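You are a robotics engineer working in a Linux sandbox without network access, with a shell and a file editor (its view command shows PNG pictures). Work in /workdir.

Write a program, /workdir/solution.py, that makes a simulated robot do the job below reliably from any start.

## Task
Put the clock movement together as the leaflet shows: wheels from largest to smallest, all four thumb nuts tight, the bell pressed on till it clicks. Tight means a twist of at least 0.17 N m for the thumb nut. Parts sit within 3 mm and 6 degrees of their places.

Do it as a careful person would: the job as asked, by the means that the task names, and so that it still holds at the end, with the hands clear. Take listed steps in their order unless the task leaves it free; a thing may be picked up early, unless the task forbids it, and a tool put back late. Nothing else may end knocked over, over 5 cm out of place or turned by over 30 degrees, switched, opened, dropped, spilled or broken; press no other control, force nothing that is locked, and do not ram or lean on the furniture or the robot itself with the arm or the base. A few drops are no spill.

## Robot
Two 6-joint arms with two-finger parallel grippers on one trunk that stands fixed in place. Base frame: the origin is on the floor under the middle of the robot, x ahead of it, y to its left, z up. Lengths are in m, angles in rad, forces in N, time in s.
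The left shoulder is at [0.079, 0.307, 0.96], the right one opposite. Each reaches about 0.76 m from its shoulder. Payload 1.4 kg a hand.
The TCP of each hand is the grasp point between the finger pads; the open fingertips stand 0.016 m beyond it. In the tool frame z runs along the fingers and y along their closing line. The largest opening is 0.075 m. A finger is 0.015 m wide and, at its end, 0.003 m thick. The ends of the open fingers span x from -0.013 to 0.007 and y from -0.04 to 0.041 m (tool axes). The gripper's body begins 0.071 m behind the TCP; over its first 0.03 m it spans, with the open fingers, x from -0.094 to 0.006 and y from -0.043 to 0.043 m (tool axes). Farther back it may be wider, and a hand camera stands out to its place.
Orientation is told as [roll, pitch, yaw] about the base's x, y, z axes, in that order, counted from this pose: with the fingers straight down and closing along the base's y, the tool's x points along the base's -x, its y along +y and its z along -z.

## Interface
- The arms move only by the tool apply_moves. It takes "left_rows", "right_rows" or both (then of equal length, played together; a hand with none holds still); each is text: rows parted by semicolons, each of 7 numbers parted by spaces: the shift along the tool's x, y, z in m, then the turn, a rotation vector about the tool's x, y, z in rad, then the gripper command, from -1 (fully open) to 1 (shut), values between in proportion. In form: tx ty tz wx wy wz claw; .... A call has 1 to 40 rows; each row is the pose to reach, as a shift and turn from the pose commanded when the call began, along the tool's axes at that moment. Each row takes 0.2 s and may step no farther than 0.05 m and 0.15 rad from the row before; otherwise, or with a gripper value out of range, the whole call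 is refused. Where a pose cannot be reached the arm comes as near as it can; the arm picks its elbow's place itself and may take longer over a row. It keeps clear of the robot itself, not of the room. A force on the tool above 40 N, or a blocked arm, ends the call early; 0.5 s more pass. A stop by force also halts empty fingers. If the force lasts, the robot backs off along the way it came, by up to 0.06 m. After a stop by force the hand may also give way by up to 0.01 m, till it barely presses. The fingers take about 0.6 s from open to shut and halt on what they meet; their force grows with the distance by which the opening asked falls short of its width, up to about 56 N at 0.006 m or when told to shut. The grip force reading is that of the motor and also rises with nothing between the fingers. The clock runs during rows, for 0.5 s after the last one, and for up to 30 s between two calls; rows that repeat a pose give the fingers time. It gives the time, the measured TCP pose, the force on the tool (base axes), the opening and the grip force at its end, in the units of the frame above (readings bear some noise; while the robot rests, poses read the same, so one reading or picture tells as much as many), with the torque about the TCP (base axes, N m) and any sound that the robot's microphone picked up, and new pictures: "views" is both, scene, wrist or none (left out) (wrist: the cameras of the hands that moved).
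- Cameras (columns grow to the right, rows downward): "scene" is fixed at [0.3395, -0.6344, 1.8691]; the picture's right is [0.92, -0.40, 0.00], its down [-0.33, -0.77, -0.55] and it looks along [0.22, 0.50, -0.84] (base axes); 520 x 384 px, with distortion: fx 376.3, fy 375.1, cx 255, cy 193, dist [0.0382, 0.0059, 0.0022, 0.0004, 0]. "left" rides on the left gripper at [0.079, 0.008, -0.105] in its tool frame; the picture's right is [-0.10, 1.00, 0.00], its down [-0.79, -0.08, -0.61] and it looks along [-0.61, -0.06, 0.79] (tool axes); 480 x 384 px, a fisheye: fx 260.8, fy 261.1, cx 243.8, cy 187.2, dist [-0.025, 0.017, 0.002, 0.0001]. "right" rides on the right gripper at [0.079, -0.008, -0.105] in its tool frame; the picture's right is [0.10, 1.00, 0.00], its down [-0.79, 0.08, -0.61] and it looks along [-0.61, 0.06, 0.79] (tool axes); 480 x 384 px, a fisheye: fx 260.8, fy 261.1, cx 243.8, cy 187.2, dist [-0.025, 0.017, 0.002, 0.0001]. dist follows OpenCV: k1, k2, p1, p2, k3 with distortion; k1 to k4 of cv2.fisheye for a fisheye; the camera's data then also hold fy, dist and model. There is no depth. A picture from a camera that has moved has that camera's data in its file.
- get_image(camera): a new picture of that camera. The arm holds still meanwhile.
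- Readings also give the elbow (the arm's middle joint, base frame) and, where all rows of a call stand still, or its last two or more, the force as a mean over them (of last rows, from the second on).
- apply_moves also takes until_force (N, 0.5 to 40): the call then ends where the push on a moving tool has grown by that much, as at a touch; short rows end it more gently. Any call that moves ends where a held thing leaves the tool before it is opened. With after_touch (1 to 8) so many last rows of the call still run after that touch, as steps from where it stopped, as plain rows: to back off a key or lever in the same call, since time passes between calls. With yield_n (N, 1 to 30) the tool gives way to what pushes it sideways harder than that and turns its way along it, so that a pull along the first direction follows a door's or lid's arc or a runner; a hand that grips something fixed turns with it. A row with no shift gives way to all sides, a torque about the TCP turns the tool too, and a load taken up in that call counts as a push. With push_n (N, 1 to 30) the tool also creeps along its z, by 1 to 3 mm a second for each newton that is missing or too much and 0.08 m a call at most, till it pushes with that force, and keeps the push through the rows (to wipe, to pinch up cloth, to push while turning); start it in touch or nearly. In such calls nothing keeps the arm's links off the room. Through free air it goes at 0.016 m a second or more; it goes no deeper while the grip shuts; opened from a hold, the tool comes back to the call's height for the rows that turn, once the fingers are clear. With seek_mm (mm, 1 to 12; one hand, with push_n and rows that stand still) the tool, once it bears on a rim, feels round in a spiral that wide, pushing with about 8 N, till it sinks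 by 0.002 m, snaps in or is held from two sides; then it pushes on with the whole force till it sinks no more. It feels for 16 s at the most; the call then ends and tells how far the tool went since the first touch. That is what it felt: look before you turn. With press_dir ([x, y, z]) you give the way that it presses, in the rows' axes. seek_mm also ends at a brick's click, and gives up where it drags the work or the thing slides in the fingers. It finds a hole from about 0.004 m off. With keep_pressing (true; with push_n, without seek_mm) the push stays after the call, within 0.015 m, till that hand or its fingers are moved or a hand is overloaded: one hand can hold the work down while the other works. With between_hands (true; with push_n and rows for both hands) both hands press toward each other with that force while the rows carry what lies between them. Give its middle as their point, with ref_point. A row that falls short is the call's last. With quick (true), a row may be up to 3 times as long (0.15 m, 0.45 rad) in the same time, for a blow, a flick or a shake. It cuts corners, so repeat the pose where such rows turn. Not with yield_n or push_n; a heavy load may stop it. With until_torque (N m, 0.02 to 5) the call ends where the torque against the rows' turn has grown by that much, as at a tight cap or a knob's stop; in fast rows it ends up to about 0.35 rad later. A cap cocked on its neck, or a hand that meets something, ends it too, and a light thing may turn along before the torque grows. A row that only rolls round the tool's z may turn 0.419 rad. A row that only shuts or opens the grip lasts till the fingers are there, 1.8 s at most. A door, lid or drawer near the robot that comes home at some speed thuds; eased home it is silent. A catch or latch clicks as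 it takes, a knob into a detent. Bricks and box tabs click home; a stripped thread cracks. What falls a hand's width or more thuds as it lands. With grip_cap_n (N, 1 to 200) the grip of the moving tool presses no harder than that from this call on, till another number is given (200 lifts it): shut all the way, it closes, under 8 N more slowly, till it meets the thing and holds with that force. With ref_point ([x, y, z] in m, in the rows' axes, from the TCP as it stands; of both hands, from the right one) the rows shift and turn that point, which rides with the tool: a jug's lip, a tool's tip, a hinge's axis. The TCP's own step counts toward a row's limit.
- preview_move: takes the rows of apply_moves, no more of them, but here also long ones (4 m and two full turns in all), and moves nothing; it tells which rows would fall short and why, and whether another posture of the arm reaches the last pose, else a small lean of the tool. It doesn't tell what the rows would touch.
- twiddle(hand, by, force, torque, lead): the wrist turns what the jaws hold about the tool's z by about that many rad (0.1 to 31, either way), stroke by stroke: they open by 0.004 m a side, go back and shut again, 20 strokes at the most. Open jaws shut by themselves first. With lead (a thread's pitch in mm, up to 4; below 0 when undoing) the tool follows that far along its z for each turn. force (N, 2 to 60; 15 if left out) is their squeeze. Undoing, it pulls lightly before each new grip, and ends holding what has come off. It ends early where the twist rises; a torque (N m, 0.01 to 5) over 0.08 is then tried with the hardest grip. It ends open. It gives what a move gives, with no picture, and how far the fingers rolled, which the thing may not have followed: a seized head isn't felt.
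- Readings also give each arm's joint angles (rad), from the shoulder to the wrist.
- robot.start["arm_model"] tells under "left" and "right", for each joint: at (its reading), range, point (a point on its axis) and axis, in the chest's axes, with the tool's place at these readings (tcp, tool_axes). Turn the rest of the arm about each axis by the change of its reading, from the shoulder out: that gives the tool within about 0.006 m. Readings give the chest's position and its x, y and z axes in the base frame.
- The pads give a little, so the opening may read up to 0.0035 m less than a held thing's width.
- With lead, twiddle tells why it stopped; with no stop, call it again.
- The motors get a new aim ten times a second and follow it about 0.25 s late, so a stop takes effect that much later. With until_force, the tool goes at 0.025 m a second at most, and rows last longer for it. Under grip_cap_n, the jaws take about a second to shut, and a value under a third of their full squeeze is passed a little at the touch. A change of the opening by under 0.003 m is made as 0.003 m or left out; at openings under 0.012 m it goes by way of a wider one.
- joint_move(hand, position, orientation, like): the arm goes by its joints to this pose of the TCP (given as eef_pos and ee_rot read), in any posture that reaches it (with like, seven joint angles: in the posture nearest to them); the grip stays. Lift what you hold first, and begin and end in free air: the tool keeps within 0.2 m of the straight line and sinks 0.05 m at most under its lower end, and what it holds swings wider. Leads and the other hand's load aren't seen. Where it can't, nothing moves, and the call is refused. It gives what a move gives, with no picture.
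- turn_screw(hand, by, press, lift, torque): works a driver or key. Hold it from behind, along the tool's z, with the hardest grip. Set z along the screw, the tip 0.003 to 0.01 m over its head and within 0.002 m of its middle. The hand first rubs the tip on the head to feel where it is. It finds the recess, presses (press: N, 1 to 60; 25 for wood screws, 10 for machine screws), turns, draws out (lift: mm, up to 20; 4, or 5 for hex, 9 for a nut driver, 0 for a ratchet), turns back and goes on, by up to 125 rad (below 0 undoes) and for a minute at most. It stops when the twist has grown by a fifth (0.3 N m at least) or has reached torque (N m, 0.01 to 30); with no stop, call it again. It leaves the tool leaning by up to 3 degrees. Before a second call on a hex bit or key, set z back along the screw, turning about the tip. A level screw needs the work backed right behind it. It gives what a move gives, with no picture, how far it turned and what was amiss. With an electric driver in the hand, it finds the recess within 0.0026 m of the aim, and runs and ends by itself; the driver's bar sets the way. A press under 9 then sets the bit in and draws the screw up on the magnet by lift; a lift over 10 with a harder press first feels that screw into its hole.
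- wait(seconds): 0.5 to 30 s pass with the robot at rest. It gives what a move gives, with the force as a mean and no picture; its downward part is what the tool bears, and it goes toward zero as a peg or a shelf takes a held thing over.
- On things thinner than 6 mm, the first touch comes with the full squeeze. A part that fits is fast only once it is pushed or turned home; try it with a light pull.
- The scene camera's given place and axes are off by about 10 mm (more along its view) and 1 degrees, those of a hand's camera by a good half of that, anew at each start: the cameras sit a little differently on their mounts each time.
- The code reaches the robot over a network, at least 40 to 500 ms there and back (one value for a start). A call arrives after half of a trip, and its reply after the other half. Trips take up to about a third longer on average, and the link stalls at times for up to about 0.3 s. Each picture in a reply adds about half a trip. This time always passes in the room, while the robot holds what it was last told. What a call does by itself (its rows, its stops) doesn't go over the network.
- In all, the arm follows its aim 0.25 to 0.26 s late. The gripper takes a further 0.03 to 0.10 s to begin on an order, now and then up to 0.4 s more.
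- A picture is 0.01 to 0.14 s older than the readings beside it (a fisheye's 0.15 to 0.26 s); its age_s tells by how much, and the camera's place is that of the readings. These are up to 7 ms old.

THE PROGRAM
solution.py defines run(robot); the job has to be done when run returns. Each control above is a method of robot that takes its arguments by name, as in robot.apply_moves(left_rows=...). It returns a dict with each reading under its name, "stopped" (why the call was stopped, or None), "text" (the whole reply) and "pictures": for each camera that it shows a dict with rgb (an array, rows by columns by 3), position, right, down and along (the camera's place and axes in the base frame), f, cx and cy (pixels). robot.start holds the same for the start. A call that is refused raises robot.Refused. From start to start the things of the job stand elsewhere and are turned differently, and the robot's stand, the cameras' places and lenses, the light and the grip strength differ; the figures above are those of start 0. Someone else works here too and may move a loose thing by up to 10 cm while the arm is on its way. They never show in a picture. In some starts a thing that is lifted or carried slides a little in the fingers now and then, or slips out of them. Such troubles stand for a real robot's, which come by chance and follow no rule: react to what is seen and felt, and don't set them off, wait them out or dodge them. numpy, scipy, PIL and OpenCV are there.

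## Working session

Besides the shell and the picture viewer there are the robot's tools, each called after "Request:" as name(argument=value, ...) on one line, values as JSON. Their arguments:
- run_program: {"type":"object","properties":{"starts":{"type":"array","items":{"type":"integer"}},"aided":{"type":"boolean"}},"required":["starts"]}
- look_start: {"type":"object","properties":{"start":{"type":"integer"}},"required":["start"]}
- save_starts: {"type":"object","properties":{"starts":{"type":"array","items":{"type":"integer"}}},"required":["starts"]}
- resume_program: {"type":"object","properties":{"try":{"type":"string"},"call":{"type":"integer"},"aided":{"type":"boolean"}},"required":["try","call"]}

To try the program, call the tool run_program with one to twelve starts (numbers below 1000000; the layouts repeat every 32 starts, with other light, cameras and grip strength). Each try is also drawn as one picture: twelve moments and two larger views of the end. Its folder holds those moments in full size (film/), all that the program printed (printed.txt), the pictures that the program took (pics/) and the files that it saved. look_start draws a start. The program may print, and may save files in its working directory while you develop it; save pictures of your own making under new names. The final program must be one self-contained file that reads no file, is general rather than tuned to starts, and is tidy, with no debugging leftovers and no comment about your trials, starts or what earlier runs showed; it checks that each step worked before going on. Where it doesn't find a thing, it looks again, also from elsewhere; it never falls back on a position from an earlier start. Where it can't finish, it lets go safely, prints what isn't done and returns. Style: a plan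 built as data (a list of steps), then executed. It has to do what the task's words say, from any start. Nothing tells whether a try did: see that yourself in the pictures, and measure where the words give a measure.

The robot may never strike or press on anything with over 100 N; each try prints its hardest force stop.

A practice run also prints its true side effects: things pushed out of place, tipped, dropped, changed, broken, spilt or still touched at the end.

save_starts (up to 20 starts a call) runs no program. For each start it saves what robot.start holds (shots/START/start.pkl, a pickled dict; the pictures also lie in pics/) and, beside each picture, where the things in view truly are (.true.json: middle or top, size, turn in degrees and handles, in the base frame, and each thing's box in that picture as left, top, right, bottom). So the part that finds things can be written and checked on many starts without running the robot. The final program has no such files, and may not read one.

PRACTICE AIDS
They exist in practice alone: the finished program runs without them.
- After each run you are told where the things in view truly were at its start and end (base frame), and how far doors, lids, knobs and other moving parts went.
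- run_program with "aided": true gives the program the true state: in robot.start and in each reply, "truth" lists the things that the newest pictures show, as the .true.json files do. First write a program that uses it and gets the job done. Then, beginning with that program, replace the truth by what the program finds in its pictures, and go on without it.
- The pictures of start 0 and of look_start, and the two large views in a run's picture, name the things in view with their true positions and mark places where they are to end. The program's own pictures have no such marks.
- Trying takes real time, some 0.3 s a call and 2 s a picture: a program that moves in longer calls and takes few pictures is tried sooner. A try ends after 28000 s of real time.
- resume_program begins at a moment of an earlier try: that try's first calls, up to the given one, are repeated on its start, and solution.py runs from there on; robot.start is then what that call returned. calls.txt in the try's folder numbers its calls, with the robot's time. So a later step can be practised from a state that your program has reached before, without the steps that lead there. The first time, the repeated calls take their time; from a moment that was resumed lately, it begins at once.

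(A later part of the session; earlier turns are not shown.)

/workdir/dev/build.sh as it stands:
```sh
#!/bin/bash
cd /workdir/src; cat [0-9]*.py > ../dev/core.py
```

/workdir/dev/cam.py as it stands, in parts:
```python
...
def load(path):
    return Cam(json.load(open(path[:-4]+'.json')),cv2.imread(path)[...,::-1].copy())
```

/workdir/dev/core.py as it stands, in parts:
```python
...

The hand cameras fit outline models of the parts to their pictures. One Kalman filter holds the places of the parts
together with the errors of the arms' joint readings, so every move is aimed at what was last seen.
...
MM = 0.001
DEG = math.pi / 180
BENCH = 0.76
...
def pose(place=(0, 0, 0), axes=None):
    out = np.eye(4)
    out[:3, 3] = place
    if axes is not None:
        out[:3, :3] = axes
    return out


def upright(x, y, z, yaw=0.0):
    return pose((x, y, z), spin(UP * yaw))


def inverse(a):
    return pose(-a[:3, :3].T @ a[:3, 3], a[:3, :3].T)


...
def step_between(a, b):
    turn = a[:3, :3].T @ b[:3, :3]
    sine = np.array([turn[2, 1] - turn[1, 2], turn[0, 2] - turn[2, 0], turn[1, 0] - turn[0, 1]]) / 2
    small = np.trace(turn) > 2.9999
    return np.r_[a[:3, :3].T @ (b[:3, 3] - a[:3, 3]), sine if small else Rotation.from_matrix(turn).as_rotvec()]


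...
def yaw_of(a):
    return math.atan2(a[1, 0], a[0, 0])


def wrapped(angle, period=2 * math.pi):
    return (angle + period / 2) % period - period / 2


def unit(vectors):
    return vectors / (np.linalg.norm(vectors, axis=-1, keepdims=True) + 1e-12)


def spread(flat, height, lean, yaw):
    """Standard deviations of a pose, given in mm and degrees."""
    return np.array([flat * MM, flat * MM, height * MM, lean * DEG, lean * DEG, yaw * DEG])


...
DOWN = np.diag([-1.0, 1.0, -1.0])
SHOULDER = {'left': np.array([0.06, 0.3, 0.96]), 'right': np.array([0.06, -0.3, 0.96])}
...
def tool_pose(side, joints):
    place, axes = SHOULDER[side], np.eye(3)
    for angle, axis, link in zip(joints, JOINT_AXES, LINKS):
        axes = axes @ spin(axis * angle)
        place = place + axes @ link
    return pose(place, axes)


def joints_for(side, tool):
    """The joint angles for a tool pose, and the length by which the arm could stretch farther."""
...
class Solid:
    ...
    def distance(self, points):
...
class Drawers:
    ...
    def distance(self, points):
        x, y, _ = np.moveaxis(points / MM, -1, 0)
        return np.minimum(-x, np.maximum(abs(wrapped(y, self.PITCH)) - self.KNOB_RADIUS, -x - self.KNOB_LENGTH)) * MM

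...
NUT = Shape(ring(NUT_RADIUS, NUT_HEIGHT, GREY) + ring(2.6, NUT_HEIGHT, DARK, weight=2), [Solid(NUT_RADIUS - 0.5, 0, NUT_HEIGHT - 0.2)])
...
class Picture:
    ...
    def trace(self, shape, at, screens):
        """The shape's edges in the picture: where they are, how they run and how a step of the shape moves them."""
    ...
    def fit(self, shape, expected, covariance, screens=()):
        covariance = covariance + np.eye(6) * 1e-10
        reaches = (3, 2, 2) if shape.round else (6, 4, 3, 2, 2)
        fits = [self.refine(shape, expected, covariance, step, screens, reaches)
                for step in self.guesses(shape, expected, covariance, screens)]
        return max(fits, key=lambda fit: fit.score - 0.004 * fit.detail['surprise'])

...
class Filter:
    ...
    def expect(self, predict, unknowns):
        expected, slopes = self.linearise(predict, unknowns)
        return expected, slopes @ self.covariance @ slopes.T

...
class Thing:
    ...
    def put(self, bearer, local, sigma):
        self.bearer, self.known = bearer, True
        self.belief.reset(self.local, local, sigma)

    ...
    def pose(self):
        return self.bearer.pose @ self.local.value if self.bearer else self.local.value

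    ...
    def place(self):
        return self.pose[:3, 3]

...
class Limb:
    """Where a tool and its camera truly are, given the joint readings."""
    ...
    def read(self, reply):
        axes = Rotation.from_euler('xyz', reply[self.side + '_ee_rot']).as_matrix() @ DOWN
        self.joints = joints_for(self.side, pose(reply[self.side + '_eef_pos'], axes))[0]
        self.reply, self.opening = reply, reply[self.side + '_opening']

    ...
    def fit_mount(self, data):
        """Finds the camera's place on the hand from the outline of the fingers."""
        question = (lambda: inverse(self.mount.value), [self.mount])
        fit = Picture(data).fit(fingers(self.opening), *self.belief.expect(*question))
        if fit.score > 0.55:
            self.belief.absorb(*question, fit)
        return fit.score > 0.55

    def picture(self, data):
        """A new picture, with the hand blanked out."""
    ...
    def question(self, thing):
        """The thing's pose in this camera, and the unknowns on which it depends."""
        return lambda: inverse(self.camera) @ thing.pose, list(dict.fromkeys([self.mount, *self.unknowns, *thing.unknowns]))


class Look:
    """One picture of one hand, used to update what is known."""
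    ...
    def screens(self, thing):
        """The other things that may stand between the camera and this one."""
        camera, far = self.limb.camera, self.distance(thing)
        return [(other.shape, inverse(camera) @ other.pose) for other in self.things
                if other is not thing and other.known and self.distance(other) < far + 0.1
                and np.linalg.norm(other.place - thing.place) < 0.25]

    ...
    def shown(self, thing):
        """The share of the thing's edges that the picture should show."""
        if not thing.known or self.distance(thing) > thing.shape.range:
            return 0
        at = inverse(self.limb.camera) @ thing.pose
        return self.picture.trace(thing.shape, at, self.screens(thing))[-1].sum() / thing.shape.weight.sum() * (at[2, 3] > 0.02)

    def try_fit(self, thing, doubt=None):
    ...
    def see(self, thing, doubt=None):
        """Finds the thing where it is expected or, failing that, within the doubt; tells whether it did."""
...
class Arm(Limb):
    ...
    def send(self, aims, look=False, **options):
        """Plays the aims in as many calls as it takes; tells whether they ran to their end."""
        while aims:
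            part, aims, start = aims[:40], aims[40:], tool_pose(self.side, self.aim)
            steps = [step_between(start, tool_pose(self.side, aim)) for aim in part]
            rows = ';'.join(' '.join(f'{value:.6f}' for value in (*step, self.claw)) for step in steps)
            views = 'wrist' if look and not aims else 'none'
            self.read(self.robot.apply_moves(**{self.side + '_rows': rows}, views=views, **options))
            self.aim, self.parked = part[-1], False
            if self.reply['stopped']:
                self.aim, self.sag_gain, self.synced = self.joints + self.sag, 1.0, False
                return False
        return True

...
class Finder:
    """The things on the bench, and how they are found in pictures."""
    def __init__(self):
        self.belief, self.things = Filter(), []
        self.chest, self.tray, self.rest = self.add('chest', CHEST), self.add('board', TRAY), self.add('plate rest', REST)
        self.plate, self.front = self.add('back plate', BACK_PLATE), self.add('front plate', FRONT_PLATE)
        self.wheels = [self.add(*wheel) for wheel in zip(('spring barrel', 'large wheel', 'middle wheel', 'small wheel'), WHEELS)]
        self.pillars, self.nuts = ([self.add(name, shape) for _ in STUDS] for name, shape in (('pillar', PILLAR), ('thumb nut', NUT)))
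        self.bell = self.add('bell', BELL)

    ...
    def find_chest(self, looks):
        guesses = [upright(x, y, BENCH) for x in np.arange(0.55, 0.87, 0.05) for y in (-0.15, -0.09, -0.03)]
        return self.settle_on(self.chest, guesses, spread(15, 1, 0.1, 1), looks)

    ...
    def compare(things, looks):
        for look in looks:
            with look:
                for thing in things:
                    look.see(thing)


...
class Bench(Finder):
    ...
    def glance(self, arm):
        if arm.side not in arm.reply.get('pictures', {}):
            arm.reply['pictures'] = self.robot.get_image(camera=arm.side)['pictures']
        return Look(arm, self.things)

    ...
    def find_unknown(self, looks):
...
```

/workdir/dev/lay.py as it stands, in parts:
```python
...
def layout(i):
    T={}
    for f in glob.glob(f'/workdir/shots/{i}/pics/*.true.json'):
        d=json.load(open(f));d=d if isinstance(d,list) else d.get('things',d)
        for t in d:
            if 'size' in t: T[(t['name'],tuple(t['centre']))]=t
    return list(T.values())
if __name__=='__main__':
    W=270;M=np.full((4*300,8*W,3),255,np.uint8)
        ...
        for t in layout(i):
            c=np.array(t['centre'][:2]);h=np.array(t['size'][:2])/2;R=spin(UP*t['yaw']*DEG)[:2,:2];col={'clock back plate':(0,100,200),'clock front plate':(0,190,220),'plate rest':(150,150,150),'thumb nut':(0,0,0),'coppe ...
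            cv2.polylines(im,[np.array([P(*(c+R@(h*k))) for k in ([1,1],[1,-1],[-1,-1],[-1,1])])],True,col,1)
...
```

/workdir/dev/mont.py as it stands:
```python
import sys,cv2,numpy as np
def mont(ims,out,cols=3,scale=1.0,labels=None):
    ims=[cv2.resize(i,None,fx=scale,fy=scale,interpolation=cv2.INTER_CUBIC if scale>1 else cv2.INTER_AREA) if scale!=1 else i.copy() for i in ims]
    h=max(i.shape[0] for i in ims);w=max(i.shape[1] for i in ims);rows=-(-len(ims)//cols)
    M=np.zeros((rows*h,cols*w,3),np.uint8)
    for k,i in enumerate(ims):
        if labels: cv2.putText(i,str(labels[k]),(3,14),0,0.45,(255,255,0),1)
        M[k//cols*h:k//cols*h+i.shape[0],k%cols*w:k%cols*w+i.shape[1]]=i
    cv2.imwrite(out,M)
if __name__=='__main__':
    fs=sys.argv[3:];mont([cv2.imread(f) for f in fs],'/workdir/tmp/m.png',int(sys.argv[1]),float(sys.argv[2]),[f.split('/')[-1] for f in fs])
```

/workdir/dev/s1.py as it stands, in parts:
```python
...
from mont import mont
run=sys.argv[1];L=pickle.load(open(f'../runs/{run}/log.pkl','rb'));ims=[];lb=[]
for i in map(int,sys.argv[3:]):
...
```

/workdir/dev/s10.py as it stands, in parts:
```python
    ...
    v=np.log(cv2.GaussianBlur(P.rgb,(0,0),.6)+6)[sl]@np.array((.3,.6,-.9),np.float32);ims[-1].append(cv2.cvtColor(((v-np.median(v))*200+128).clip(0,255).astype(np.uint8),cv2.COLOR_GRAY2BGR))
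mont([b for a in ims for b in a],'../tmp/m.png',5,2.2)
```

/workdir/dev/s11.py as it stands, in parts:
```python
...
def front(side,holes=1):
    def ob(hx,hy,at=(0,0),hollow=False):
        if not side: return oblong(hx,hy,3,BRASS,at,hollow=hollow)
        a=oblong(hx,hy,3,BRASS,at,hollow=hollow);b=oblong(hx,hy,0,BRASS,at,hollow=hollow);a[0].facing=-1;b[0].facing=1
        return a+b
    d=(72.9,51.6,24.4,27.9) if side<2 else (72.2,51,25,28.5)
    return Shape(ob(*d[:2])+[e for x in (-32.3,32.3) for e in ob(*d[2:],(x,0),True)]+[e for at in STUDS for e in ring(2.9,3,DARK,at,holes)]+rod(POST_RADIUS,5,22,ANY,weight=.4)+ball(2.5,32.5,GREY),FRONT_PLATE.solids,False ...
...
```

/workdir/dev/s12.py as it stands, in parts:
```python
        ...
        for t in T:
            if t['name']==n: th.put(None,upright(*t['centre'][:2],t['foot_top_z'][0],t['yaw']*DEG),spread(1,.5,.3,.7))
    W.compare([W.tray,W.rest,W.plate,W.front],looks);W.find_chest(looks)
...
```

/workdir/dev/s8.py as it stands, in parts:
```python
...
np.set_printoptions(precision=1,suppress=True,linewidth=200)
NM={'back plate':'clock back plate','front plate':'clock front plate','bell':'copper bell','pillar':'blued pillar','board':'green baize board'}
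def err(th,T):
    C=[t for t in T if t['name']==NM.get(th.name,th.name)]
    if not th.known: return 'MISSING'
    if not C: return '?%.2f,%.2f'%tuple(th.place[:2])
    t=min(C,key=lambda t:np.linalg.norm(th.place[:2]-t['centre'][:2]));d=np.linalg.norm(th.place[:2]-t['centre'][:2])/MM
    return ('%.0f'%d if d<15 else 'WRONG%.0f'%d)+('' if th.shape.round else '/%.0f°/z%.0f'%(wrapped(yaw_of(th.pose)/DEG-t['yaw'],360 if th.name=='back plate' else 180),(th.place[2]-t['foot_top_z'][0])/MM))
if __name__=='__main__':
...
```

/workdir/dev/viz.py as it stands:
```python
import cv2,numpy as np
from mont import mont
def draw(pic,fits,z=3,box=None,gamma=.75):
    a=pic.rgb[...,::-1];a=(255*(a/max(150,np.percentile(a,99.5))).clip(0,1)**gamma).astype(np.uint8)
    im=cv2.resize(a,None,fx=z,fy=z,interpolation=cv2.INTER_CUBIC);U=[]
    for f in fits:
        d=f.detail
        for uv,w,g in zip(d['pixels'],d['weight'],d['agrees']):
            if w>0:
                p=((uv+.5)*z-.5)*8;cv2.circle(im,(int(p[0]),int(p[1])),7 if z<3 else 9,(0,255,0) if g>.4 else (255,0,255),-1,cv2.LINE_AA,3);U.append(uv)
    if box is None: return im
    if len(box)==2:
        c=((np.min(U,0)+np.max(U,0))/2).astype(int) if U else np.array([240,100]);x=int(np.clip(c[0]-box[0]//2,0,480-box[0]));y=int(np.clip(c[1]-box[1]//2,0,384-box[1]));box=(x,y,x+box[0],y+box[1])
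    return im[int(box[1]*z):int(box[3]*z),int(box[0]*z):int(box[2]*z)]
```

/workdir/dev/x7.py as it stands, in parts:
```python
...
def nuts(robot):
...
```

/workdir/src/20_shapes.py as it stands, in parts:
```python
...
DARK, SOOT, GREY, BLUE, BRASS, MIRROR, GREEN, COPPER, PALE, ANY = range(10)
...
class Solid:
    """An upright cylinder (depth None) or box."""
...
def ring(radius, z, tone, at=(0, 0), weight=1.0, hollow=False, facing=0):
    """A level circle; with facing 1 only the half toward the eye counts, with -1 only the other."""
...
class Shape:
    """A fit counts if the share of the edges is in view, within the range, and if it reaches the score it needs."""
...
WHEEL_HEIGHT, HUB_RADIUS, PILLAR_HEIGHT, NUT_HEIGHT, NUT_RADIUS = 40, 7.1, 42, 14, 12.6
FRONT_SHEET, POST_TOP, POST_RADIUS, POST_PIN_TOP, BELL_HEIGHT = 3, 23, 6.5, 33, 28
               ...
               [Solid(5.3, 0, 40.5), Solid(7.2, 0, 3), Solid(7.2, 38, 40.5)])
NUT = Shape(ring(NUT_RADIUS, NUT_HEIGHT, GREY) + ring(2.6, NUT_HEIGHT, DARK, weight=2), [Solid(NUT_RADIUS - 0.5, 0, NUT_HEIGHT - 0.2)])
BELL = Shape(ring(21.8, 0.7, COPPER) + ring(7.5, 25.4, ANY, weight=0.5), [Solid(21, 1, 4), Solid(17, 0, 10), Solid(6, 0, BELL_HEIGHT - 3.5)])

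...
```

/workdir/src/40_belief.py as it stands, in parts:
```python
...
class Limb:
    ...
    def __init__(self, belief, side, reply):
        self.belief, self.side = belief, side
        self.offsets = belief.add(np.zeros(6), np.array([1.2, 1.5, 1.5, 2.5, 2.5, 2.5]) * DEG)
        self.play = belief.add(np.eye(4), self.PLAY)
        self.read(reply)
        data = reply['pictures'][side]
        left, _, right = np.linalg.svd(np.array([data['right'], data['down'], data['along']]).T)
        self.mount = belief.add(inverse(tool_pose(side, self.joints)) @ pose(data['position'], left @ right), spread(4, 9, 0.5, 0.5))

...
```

```bash
cd /workdir/dev; cat > s13.py <<'E'
import pickle,sys,time,glob
from core import *
from lay import layout
np.set_printoptions(precision=1,suppress=True,linewidth=200)
NM={'back plate':'clock back plate','front plate':'clock front plate','bell':'copper bell','pillar':'blued pillar','board':'green baize board'}
def replay(run,upto=99):
    L=pickle.load(open(f'../runs/{run}/log.pkl','rb'));W=Finder();st=L[0][2];limbs={h:Limb(W.belief,h,st) for h in SHOULDER};looks=[];ok=''
    for n,k,o in L[1:upto]:
        if n=='get_image' and len(ok)<2: ok+=str(limbs[k['camera']].fit_mount(o['pictures'][k['camera']]))[0]
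        elif n=='apply_moves' and o.get('pictures'):
            A=limbs[list(o['pictures'])[0]];A.read(o);looks.append(Look(A,W.things))
    return W,looks,ok
def truth(k):
    T=layout(k%32);P=[t for t in T if t['name']=='blued pillar'];c=np.mean([p['centre'] for p in P],0);tp=upright(c[0],c[1],BENCH,P[0]['yaw']*DEG)@pose((.001,.0376,0))
    return [t for t in T if t['name']!='green baize board']+[dict(name='green baize board',centre=tp[:3,3],yaw=P[0]['yaw'],foot_top_z=[BENCH])]
def err(th,T):
    C=[t for t in T if t['name']==NM.get(th.name,th.name)]
    if not th.known: return 'MISSING'
    if not C: return '?%.2f,%.2f'%tuple(th.place[:2])
    t=min(C,key=lambda t:np.linalg.norm(th.place[:2]-t['centre'][:2]));d=np.linalg.norm(th.place[:2]-t['centre'][:2])/MM
    return ('%.0f'%d if d<25 else 'WRONG%.2f,%.2f'%tuple(th.place[:2]))+('' if th.shape.round else '/%.0f°/z%.0f'%(wrapped(yaw_of(th.pose)/DEG-t['yaw'],360 if th.name=='back plate' else 180),(th.place[2]-t['foot_top_z'][0])/MM))
ev=Finder.evidence;EV={}
def evidence(s,th,looks,most=3):
    e=ev(s,th,looks,most);EV.setdefault(th,[]).append((e,th.place.copy()));return e
Finder.evidence=evidence
if __name__=='__main__':
  for run in sys.argv[1:]:
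    t0=time.time();k=int(run.split('start')[1]);W,looks,s=replay(run,22);T=truth(k);EV.clear()
    W.find_chest(looks[:2]);Bench.find_unknown(W,looks[:14])
    for th in [W.chest,W.tray,W.front,W.plate,W.rest,W.bell]+W.nuts:
        E=EV.get(th,[(0,th.place)]);same=[e for e,p in E if np.linalg.norm(p-th.place)<.02];other=[e for e,p in E if min([np.linalg.norm(p[:2]-t['centre'][:2]) for t in T if t['name']==NM.get(th.name,th.name)]+[np.linalg.norm(p-th.place)])>.03]
        s+=' %s %s [%.0f|%.0f]'%(th.name[:5].replace('thumb','n'),err(th,T) if th is not W.chest else '%.3f'%th.place[0],100*max(same+[-1]),100*max(other+[-1]))
    print(k,s,'pegs',' '.join(err(t,T) for t in W.wheels+W.pillars),'t%.0f'%(time.time()-t0),flush=True)
E
cat > par.sh <<'E'
#!/bin/bash
# par.sh script args... : splits args over two processes
export OMP_NUM_THREADS=1 OPENBLAS_NUM_THREADS=1; s=$1; shift; a=();b=();i=0
for x in "$@"; do if ((i++%2)); then b+=($x); else a+=($x); fi; done
python $s "${a[@]}" > ../tmp/a.txt 2>&1 & python $s "${b[@]}" > ../tmp/b.txt 2>&1; wait; cat ../tmp/a.txt ../tmp/b.txt
E
chmod +x par.sh; ./par.sh s13.py $(cd ../runs; ls -d 018*)
```

```text
32 TT chest 0.728 [80|76] board 9/-1°/z1 [40|-15] front 10/0°/z0 [51|-18] back  9/0°/z0 [77|-24] plate MISSING [-100|4] bell 13 [79|0] n 11 [113|-22] n 10 [101|-22] n 11 [26|-22] n 15 [16|-14] pegs 8 8 9 9 8 9 9 8 t41
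35 TT chest 0.729 [67|51] board 6/-1°/z-1 [28|-23] front 10/-0°/z-1 [40|-21] back  8/-1°/z-1 [67|-25] plate ?0.48,-0.11 [98|-17] bell 10 [77|0] n 10 [109|-15] n 9 [106|-17] n 10 [100|-16] n 11 [30|-16] pegs 4 4 6 6 4 5 5 5 t40
51 TT chest 0.643 [88|45] board 14/2°/z-0 [59|-100] front 18/2°/z-0 [64|-23] back  11/1°/z-0 [75|-16] plate 14/2°/z1 [129|-16] bell 22 [71|0] n 11 [118|-18] n 19 [110|-18] n 19 [80|-17] n 17 [78|-16] pegs 14 16 13 12 15 13 13 13 t38
34 TT chest 0.680 [84|72] board 7/-1°/z1 [40|-15] front 9/-1°/z-1 [53|-7] back  13/-1°/z-1 [57|-15] plate WRONG0.45,0.06/87°/z0 [15|-16] bell 12 [69|0] n 14 [115|-19] n 11 [72|-20] n 14 [71|-19] n MISSING [-100|-17] pegs 8 8 8 9 6 7 7 7 t42
42 TT chest 0.784 [79|34] board 4/0°/z0 [44|-100] front 5/0°/z4 [52|-16] back  4/1°/z-1 [82|-100] plate 4/0°/z1 [105|-8] bell 2 [89|0] n 3 [119|-19] n 4 [114|-19] n 3 [101|-18] n MISSING [-100|-15] pegs 4 4 4 3 5 4 4 4 t39
52 TT chest 0.723 [74|49] board 16/-2°/z1 [33|-18] front 22/-2°/z3 [50|-24] back  22/-2°/z-0 [65|-17] plate MISSING [-100|-12] bell 23 [68|0] n 25 [108|13] n WRONG0.45,-0.42 [70|12] n WRONG0.65,-0.21 [17|-19] n MISSING [-100|-19] pegs 17 16 17 18 14 14 15 16 t37
```

```bash
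cd /workdir/dev; cat > s14.py <<'E'
from s13 import *
from mont import mont
ims=[];lb=[]
for run,p in (('018_start34',(.62,-.485)),('018_start42',(.719,-.342)),('018_start52',(.666,-.197)),('018_start52',(.644,-.403)),('018_start32',(.669,-.17)),('018_start32',(.643,-.503)),('018_start35',(.628,-.234))):
    k=int(run.split('start')[1]);W,looks,s=replay(run,22);T=truth(k)
    for th in (W.tray,W.plate,W.front,W.bell):
        t=[t for t in T if t['name']==NM[th.name]][0];th.put(None,upright(*t['centre'][:2],t['foot_top_z'][0],t['yaw']*DEG),spread(1,.5,.3 if th is not W.front else 3,.7))
    for _ in range(2): W.compare([W.tray,W.plate,W.front,W.bell],looks[::-1])
    N=W.nuts[0];N.put(None,upright(*p,BENCH),spread(4,.5,.3,.01));R=[]
    for lk in looks:
        with lk:
            cam=lk.limb.camera;at=inverse(cam)@N.pose;w=lk.picture.trace(NUT,at,())[-1].sum()/NUT.weight.sum()
            if w>.3 and at[2,3]>0:
                f=lk.try_fit(N);u=f.detail['pixels'].mean(0).astype(int).clip(20,[459,363]);a=lk.picture.rgb[u[1]-20:u[1]+20,u[0]-20:u[0]+20,::-1];a=(255*(a/a.max())**.8).astype(np.uint8)
                R.append((lk.distance(N),cv2.resize(a,None,fx=4,fy=4,interpolation=cv2.INTER_CUBIC),'%.2f w%.1f s%.2f'%(lk.distance(N),w,f.score)))
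    R.sort(key=lambda r:r[0]);R=(R+[(0,R[0][1]*0,'')]*4)[:4];ims+=[r[1] for r in R];lb+=[r[2] for r in R]
mont(ims,'../tmp/m.png',8,1,lb)
E
python s14.py
```

```text
(no output)
```

View /workdir/tmp/m.png

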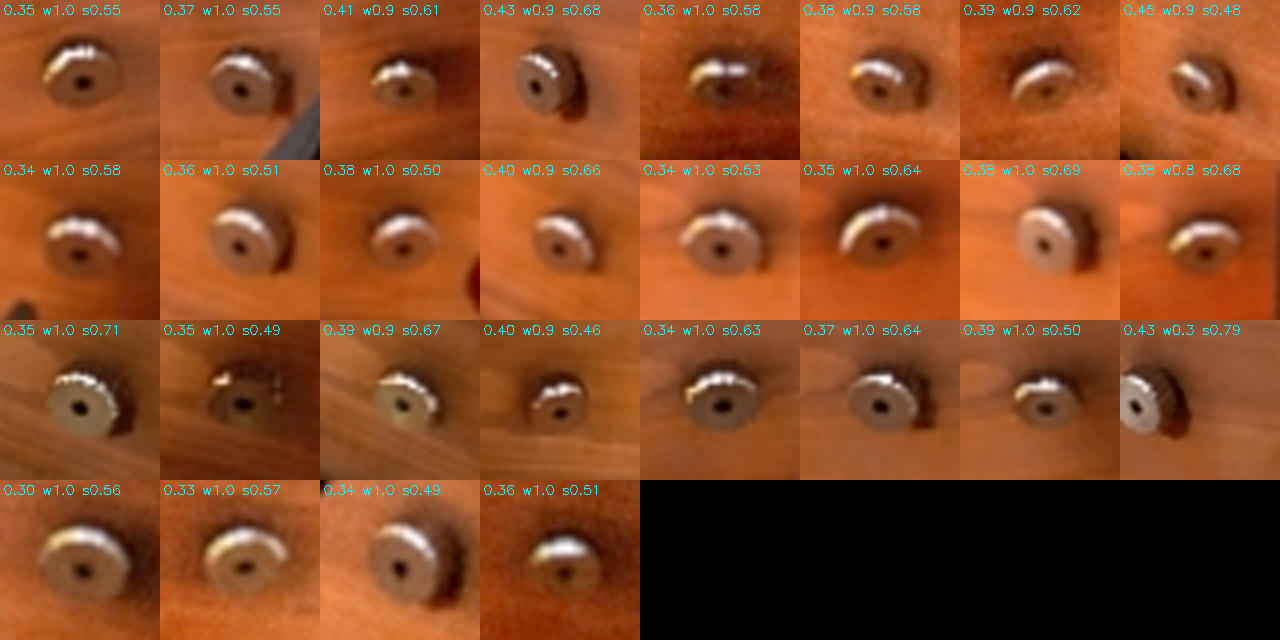

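```bash
cd /workdir/runs; grep -h offsets 01[0-6]*/log.txt | head -14; grep -h -B1 -A12 "^touch" 013_start24/log.txt | cut -c1-230 | head -24; cd ../dev; cat > s15.py <<'E'
import pickle,glob
from core import *
np.set_printoptions(precision=2,suppress=True,linewidth=200)
# joint stiffness: regress J^T wrench on (commanded - read) joints
X=[];Y=[]
for run in ('015_start24','014_start24','012_start24','016_start20'):
    L=pickle.load(open(f'../runs/{run}/log.pkl','rb'))
    txt=open(f'../runs/{run}/log.txt').read().split('\n')
    for l in txt:
        if ' lag [' in l and ' F [' in l:
            import re
            m=re.search(r'(\d+) err \[.*?\] lag \[(.*?)\]',l);i=int(m[1]);lag=np.array(m[2].split(),float)/1000;n,k,o=L[i]
            if n!='apply_moves' or o['stopped']: continue
            side='left' if 'left_rows' in k else 'right';T=pose(o[side+'_eef_pos'],Rotation.from_euler('xyz',o[side+'_ee_rot']).as_matrix()@DOWN);q=joints_for(side,T)[0]
            J=np.array([step_between(T,tool_pose(side,q+d))/1e-5 for d in np.eye(6)*1e-5]);w=np.r_[T[:3,:3].T@o[side+'_contact_force'],T[:3,:3].T@o[side+'_ft_torque']]
            X.append(lag);Y.append(J@w)
X=np.array(X);Y=np.array(Y)
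for j in range(6):
    p=np.polyfit(X[:,j],Y[:,j],1);print(j,p,'res',np.std(Y[:,j]-np.polyval(p,X[:,j])).round(3),'range',X[:,j].min(),X[:,j].max())
E
python s15.py
```

```text
offsets [-0.34  1.62 -2.76  3.02 -0.99  2.92]
offsets [-0.48 -1.58  1.59 -2.11  0.37 -2.14]
offsets [ 0.03  1.75 -2.28  2.77 -0.45  3.13]
offsets [-0.18  0.96 -1.42  1.57 -1.1   1.27]
offsets [ 1.42  3.44 -3.32  4.09  1.45  3.01]
offsets [ 0.9   4.49 -7.05  7.91  0.35 -3.6 ]
offsets [ 0.06  0.39 -1.3   0.65  0.1  -1.27]
offsets [ 1.04  0.6  -0.84 -0.19  1.3   0.06]
offsets [ 0.7   0.34 -0.27 -0.93  0.29 -0.74]
offsets [ 0.81  0.9  -1.44  0.26  0.72 -0.88]
offsets [0. 0. 0. 0. 0. 0.]
offsets [0. 0. 0. 0. 0. 0.]
offsets [0. 0. 0. 0. 0. 0.]
TRY thumb  0 (0, 0) aimed [-0.46 -0.81] end [ 0.02 -1.52  2.89] OUT dF 3.4 [(2, [0.846, 0.862])]
touch 31 err [0. 0. 0.] lag [-0. 26.  2. -5. -1. -0.] F [-0.1, -1.0, 2.8] M [0.01, 0.03, 0.0] open 0.0232 55.6  
[([0.376, 0.003, 0.854], -123.0, 2, [0.846, 0.862])]
half 32 err [0. 0. 0.] lag [ 0.  1.  7. -0. -3.  9.] F [0.8, 2.1, 2.7] M [-0.04, 0.01, 0.03] open 0.0232 55.3  
   est [ 2.89  1.91 14.3 ] truth [([0.379, 0.002, 0.854], 167.0, 4, [0.846, 0.863])] [([0.446, -0.015, 0.803], 134.0, 0, [0.76, 0.847])] []
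turn 33 err [0. 0. 0.] lag [ 3.  4. -5.  2.  5.  6.] F [-2.4, -2.3, -0.7] M [-0.01, 0.03, 0.06] open 0.0232 55.3  
   est [-0.09  0.22 12.05] truth [([0.376, -0.001, 0.853], 97.0, 3, [0.845, 0.86])] [([0.446, -0.015, 0.803], 134.0, 0, [0.76, 0.847])] []
open 34 err [0. 0. 0.] lag [ 4.  4. -5.  3.  5.  6.] F [-1.2, 0.3, -0.9] M [0.0, -0.02, 0.0] open 0.0333 0.0  
   est [ 0.22  0.03 12.25] truth [([0.375, 0.0, 0.849], 97.0, 0, [0.842, 0.856])] [([0.446, -0.015, 0.803], 134.0, 0, [0.76, 0.847])] []
shut 37 err [0. 0. 0.] lag [-1. -4. -2. -1. -2. -0.] F [-0.5, -0.3, -1.0] M [-0.07, -0.02, 0.01] open 0.0222 54.6  
   est [-0.47  0.38 12.74] truth [([0.375, 0.0, 0.849], 93.0, 0, [0.842, 0.856])] [([0.446, -0.015, 0.803], 135.0, 0, [0.76, 0.847])] []
half 38 err [0. 0. 0.] lag [-0. -7. 13. -9. -1. 15.] F [-0.4, -0.3, -0.3] M [-0.19, -0.08, 0.06] open 0.0221 55.1  
   est [ 1.92  1.31 12.11] truth [([0.375, 0.0, 0.849], 23.0, 0, [0.841, 0.856])] [([0.446, -0.015, 0.803], 135.0, 0, [0.76, 0.847])] []
turn 39 err [0. 0. 0.] lag [  0.  12. -16.  17. -14.  13.] F [1.0, -0.2, 0.7] M [-0.41, 0.18, 0.11] open 0.0221 54.8  
0 [-69.37  -0.16] res 0.302 range -0.026 0.002
1 [-77.69  -0.79] res 1.277 range -0.043 0.149
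2 [-63.3    0.11] res 0.832 range -0.02 0.09
3 [-10.81  -0.22] res 0.451 range -0.181 0.117
4 [-8.26 -0.  ] res 0.109 range -0.017 0.016
5 [-4.08  0.02] res 0.05 range -0.011 0.063
```

```bash
cd /workdir/src; python - <<'E'
s=open('20_shapes.py').read()
s=s.replace("NUT = Shape(ring(NUT_RADIUS, NUT_HEIGHT, GREY) + ring(2.6, NUT_HEIGHT, DARK, weight=2), [Solid(NUT_RADIUS - 0.5, 0, NUT_HEIGHT - 0.2)])",
"NUT = Shape(ring(NUT_RADIUS, NUT_HEIGHT, GREY) + ring(2.6, NUT_HEIGHT, DARK, weight=2.5),\n            [Solid(NUT_RADIUS - 0.5, 0, NUT_HEIGHT - 0.2)], needs=0.42, range_=0.42)")
s=s.replace("Solid(6, 0, BELL_HEIGHT - 3.5)])","Solid(6, 0, BELL_HEIGHT - 3.5)],\n             range_=0.42)")
open('20_shapes.py','w').write(s)
s=open('40_belief.py').read()
s=s.replace("np.array([1.2, 1.5, 1.5, 2.5, 2.5, 2.5]) * DEG","np.array([0.7, 1.2, 1.4, 2.3, 1.8, 2.5]) * DEG")
open('40_belief.py','w').write(s)
E
cd ../dev; ./build.sh; cat ba1.py | head -60; cat ba3.py
```

```text
import pickle,sys,time,json,os
from core import *
import core
from viz import *
np.set_printoptions(precision=2,suppress=True,linewidth=200)
ST=[(60,39),(-60,39),(-60,-39),(60,-39)]
P0=dict(hx=72.3,hy=51.5,pz=31,sr=3,sz0=74,sz1=87,sr1=2.6,br=2,bz=64.7,p0x=-35.9,p0y=-1.8,p1x=-4.3,p1y=10.7,p2x=18.2,p2y=-9.5,p3x=39.1,p3y=6.6,
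 fx=72.6,fy=51.4,fz=3,fcx=32.2,fwx=24.6,fwy=27.9,fh=2.9,fbr=2.4,fbz=32.4,tx=123,ty=54.6,tz=8,hub=7.1,hz=40,hole=1.6,hf=6.3,hfz=0.3,
 w0r=25.4,w0z=4.5,w0r2=21.7,w0z2=17.1,w1r=22.9,w1z=20,w1i=15.7,w2r=18.3,w2z=23,w2i=12,w3r=13.1,w3z=27.2,w3i=8.75,
 plr=8.1,plz=42,plh=3.16,plhz=41,plf=7.7,plfz=.5,plw=6,plm=6.8,nr=12.6,nz=14,nh=2.6,ber=21.8,bez=.8,bkr=7.5,bkz=25.5)
def build(p):
    g=type('g',(),p);PI=[(p[f'p{k}x'],p[f'p{k}y']) for k in range(4)];S={}
    S['clock back plate']=Shape(oblong(g.hx,g.hy,g.pz,BRASS)
      +[e for at in ST for e in rod(g.sr,75,84,GREY,at,1.5)+ring(g.sr,g.sz0,GREY,at,.7,facing=1)+ring(g.sr1,g.sz1,GREY,at,.7,facing=-1)]
      +[e for at in ST for e in rod(2.5,33,72,ANY,at,.2)]
      +[e for at in PI for e in ball(g.br,g.bz,GREY,at,1.2)],
      [Solid(82,0,24,depth=60),Solid(71.5,0,30,depth=50.5)]+[Solid(2,0,86,at) for at in ST]+[Solid(1.2,0,60,at) for at in PI],False)
    S['clock front plate']=Shape(oblong(g.fx,g.fy,g.fz,BRASS)+[e for x in (-g.fcx,g.fcx) for e in oblong(g.fwx,g.fwy,g.fz,BRASS,(x,0),hollow=True)]
      +[e for at in ST for e in ring(g.fh,g.fz,DARK,at)]+rod(POST_RADIUS,5,22,ANY,weight=.4)+ball(g.fbr,g.fbz,GREY),FRONT_PLATE.solids[:-1],False)
    S['tray']=Shape(oblong(g.tx,g.ty,g.tz,GREEN),TRAY.solids,False,.6)
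    def wh(r,z,tone,edges=(),solids=()): return Shape(ring(g.hub,g.hz,GREY)+ring(g.hole,g.hz,DARK,weight=3)+ring(r,z,tone)+list(edges),[Solid(5.3,0,39),Solid(r-1.5,z-3,z-1),*solids])
    S['spring barrel']=wh(g.w0r,g.w0z,BRASS,ring(g.w0r2,g.w0z2,BRASS),[Solid(20.5,0,16)])
    S['large wheel']=wh(g.w1r,g.w1z,BRASS,ring(g.w1i,g.w1z,BRASS,hollow=True));S['middle wheel']=wh(g.w2r,g.w2z,BRASS,ring(g.w2i,g.w2z,BRASS,hollow=True)+ring(g.hf,g.hfz,DARK,facing=1))
    S['small wheel']=wh(g.w3r,g.w3z,GREY,ring(g.w3i,g.w3z,GREY,hollow=True)+ring(g.hf,g.hfz,DARK,facing=1))
    S['blued pillar']=Shape(ring(g.plr,g.plz,BLUE,facing=-1)+ring(g.plh,g.plhz,DARK)+ring(g.plf,g.plfz,DARK,facing=1)+rod(g.plw,10,14,DARK)+rod(g.plm,19,23,DARK)+rod(g.plw,28,32,DARK),[Solid(4.8,0,40)])
    S['thumb nut']=Shape(ring(g.nr,g.nz,GREY)+ring(g.nh,g.nz,DARK,weight=2),[Solid(11.5,0,13)])
    S['copper bell']=Shape(ring(g.ber,g.bez,COPPER)+ring(g.bkr,g.bkz,ANY,weight=.5),BELL.solids)
    return S
def collect(run,S):
    L=pickle.load(open(f'../runs/{run}/log.pkl','rb'));B=Filter();limbs={h:Limb(B,h,L[0][2]) for h in SHOULDER};T={}
    stop=next((i for i,(n,k,o) in enumerate(L) if o.get('left_opening',1)<.02 and run>'009'),len(L));L=L[:stop]
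    for n,k,o in L:
        for t in o.get('truth',[]):
            if not any(m==t['name'] and np.linalg.norm(np.subtract(c,t['centre']))<.01 for m,c in T): T[(t['name'],tuple(t['centre']))]=t
    things=[]
    for t in T.values():
        if t['name'] in S and t['tilt']==0:
            th=Thing(B,t['name'],S[t['name']]);th.true=upright(*t['centre'][:2],t['foot_top_z'][0],t['yaw']*DEG);th.put(None,th.true,spread(.5,.2,.1,.001 if th.shape.round else .5));things.append(th)
    P=[t for t in things if t.name=='blued pillar']
    if len(P)==4:
        tr=Thing(B,'tray',S['tray']);tr.true=None;c=np.mean([p.place for p in P],0);tr.put(None,upright(c[0],c[1],BENCH,yaw_of(P[0].pose))@pose((.001,.038,0)),spread(1,.2,.1,1));things.insert(0,tr)
    for h,l in limbs.items(): l.fit_mount(L[0][2]['pictures'][h])
    views=[]
    for rnd in range(2):
      for i,(n,k,o) in enumerate(L):
        for h,d in o.get('pictures',{}).items():
            if h=='scene' or h+'_opening' not in o or (k.get('tag') or [0])[0] in('fing','sweep','dith') or (rnd==0 and i%2): continue
            l=limbs[h];l.read(o);lk=Look(l,d,things)
            for th in sorted(things,key=lambda t:(t.shape.round,-lk.shown(t))): lk.see(th,None if th.shape.round else spread(6,3,1.5,3))
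            good=[things.index(t) for t,f in lk.fits.items() if f.good and np.linalg.norm(f.pose[:3,3])<.3]
            if rnd and good: lk.picture.slopes={};lk.picture.rgb=lk.picture.rgb.astype(np.uint8);views.append(dict(pic=lk.picture,cam=l.camera,good=good,tag=f'{run} {i}'))
    return dict(things=[dict(name=t.name,pose=t.pose,true=t.true) for t in things],views=views)
if __name__=='__main__':
    S=build(P0);D=[]
    for run in ['007_start1','007_start8','007_start11','007_start13','008_start1','008_start13','008_start31','009_start1','010_start12','010_start25']:
        t=time.time();D.append(collect(run,S));print(run,len(D[-1]['views']),round(time.time()-t),flush=True)
    pickle.dump(D,open('../tmp/ba.pkl','wb'))
from ba1 import *
P,D=pickle.load(open('../tmp/ba2.pkl','rb'));ims=[];lb=[]
class F:
    def __init__(s,d): s.detail=d
for n in sys.argv[1:]:
    C=[(np.ptp(m['pixels'][m['weight']>0],axis=0).max()*(m['weight']>0).mean(),v,m) for R in D for v in R['views'] for m in v['ms'] if m['name']==n and (m['weight']>0).sum()>5]
    C.sort(key=lambda c:-c[0]);big=n in('tray','clock back plate','clock front plate')
    for _,v,m in C[:12:6] if big else C[:12:3]: v['pic'].rgb=v['pic'].rgb.astype(np.float32);im=draw(v['pic'],[F(m)],3 if big else 5,(300,170) if big else (90,102));ims.append(im);lb.append(v['tag'])
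rows=[];cur=[]
for im,l in zip(ims,lb):
    im=im.copy();cv2.putText(im,l,(3,14),0,.45,(255,255,0),1);cur.append(im)
    if sum(i.shape[1] for i in cur)>=1800: rows.append(np.hstack(cur));cur=[]
cv2.imwrite('../tmp/m.png',np.vstack(rows))
```

```bash
cd /workdir/dev; cat > s16.py <<'E'
import pickle,sys
from core import *
from viz import draw
from mont import mont
np.set_printoptions(precision=1,suppress=True,linewidth=200)
ims=[]
for run,idx in (('013_start24',None),('015_start24',None)):
    L=pickle.load(open(f'../runs/{run}/log.pkl','rb'));W=Finder();st=L[0][2]
    if 'right' not in st['pictures']: st['pictures']['right']=[o for n,k,o in L if n=='get_image' and 'right' in o['pictures']][0]['pictures']['right']
    A=Limb(W.belief,'right',st);A.fit_mount(st['pictures']['right']);T=[t for n,k,o in L for t in o.get('truth',[]) if t['name']=='clock back plate'][0]
    W.plate.put(None,upright(*T['centre'][:2],BENCH,T['yaw']*DEG),spread(1,.3,.1,.5));W.front.put(W.plate,pose((0,0,.073)),spread(.3,.3,.1,.3));c=0
    for i,(n,k,o) in enumerate(L):
        if n=='apply_moves' and 'right' in o.get('pictures',{}) and c<9:
            A.read(o);lk=Look(A,W.things)
            if lk.shown(W.front)<.4 or lk.distance(W.plate)>.33: continue
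            c+=1;lk.see(W.plate);lk.see(W.front);E=[];S=''
            for th in (W.plate,W.front):
                e,C=W.belief.expect(*A.question(th));f=lk.picture.fit(th.shape,e,np.diag(spread(3,3,.5,.5)**2),lk.screens(th));E.append(f);S+=' %.2f/%.2f'%(f.score,f.shown)
            print(run[:3],i,'d %.2f'%lk.distance(W.plate),S,'rel',(inverse(E[0].pose)@E[1].pose)[:3,3]/MM,'eye',unit(inverse(E[0].pose)[:3,3]))
            if c in (2,8): ims.append(draw(lk.picture,E,3,(230,190)))
mont(ims,'../tmp/m.png',2,1)
E
python s16.py
```

```text
013 7 d 0.30  0.49/0.59 0.58/0.96 rel [ 0.3 -1.  74.6] eye [0.2 0.3 0.9]
013 8 d 0.30  0.53/0.63 0.50/0.96 rel [-0.  -2.9 76.6] eye [-0.2  0.3  0.9]
013 15 d 0.23  0.50/0.52 0.51/0.71 rel [ 1.7 -2.9 71.1] eye [-0.2  0.3  0.9]
013 16 d 0.22  0.51/0.51 0.53/0.71 rel [ 2.1 -2.7 71.2] eye [-0.2  0.3  0.9]
013 20 d 0.22  0.49/0.50 0.49/0.71 rel [ 1.9 -2.9 70.8] eye [-0.2  0.3  0.9]
013 25 d 0.22  0.48/0.51 0.53/0.71 rel [ 2.5 -3.  70.7] eye [-0.2  0.3  0.9]
013 30 d 0.22  0.51/0.57 0.55/0.72 rel [ 1.8 -2.1 72.2] eye [-0.2  0.3  0.9]
013 32 d 0.25  0.46/0.60 0.54/0.82 rel [-0.  -1.8 72.7] eye [0.2 0.6 0.8]
013 33 d 0.26  0.57/0.47 0.60/0.46 rel [-1.  -2.9 72.6] eye [0.6 0.3 0.7]
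015 6 d 0.29  0.46/0.57 0.47/0.94 rel [-0.3 -3.9 73.7] eye [0.2 0.3 0.9]
015 7 d 0.30  0.47/0.60 0.49/0.96 rel [-0.9 -2.1 74.4] eye [-0.2  0.3  0.9]
015 14 d 0.26  0.44/0.68 0.39/0.94 rel [ 0.8 -0.9 70.2] eye [0.  0.4 0.9]
015 15 d 0.25  0.40/0.67 0.40/0.95 rel [ 0.8  0.3 74.5] eye [0.  0.4 0.9]
015 19 d 0.26  0.42/0.69 0.41/0.95 rel [-1.1 -0.9 71.7] eye [0.  0.4 0.9]
015 25 d 0.24  0.41/0.71 0.44/0.91 rel [ 0.6 -3.6 73.7] eye [0.  0.4 0.9]
015 27 d 0.24  0.46/0.69 0.39/0.89 rel [ 0.5 -1.8 72.9] eye [0.  0.4 0.9]
015 29 d 0.24  0.44/0.68 0.39/0.90 rel [ 0.8 -1.7 73.3] eye [0.  0.4 0.9]
015 31 d 0.24  0.44/0.68 0.46/0.87 rel [ 0.5 -3.3 74.2] eye [0.  0.4 0.9]
```

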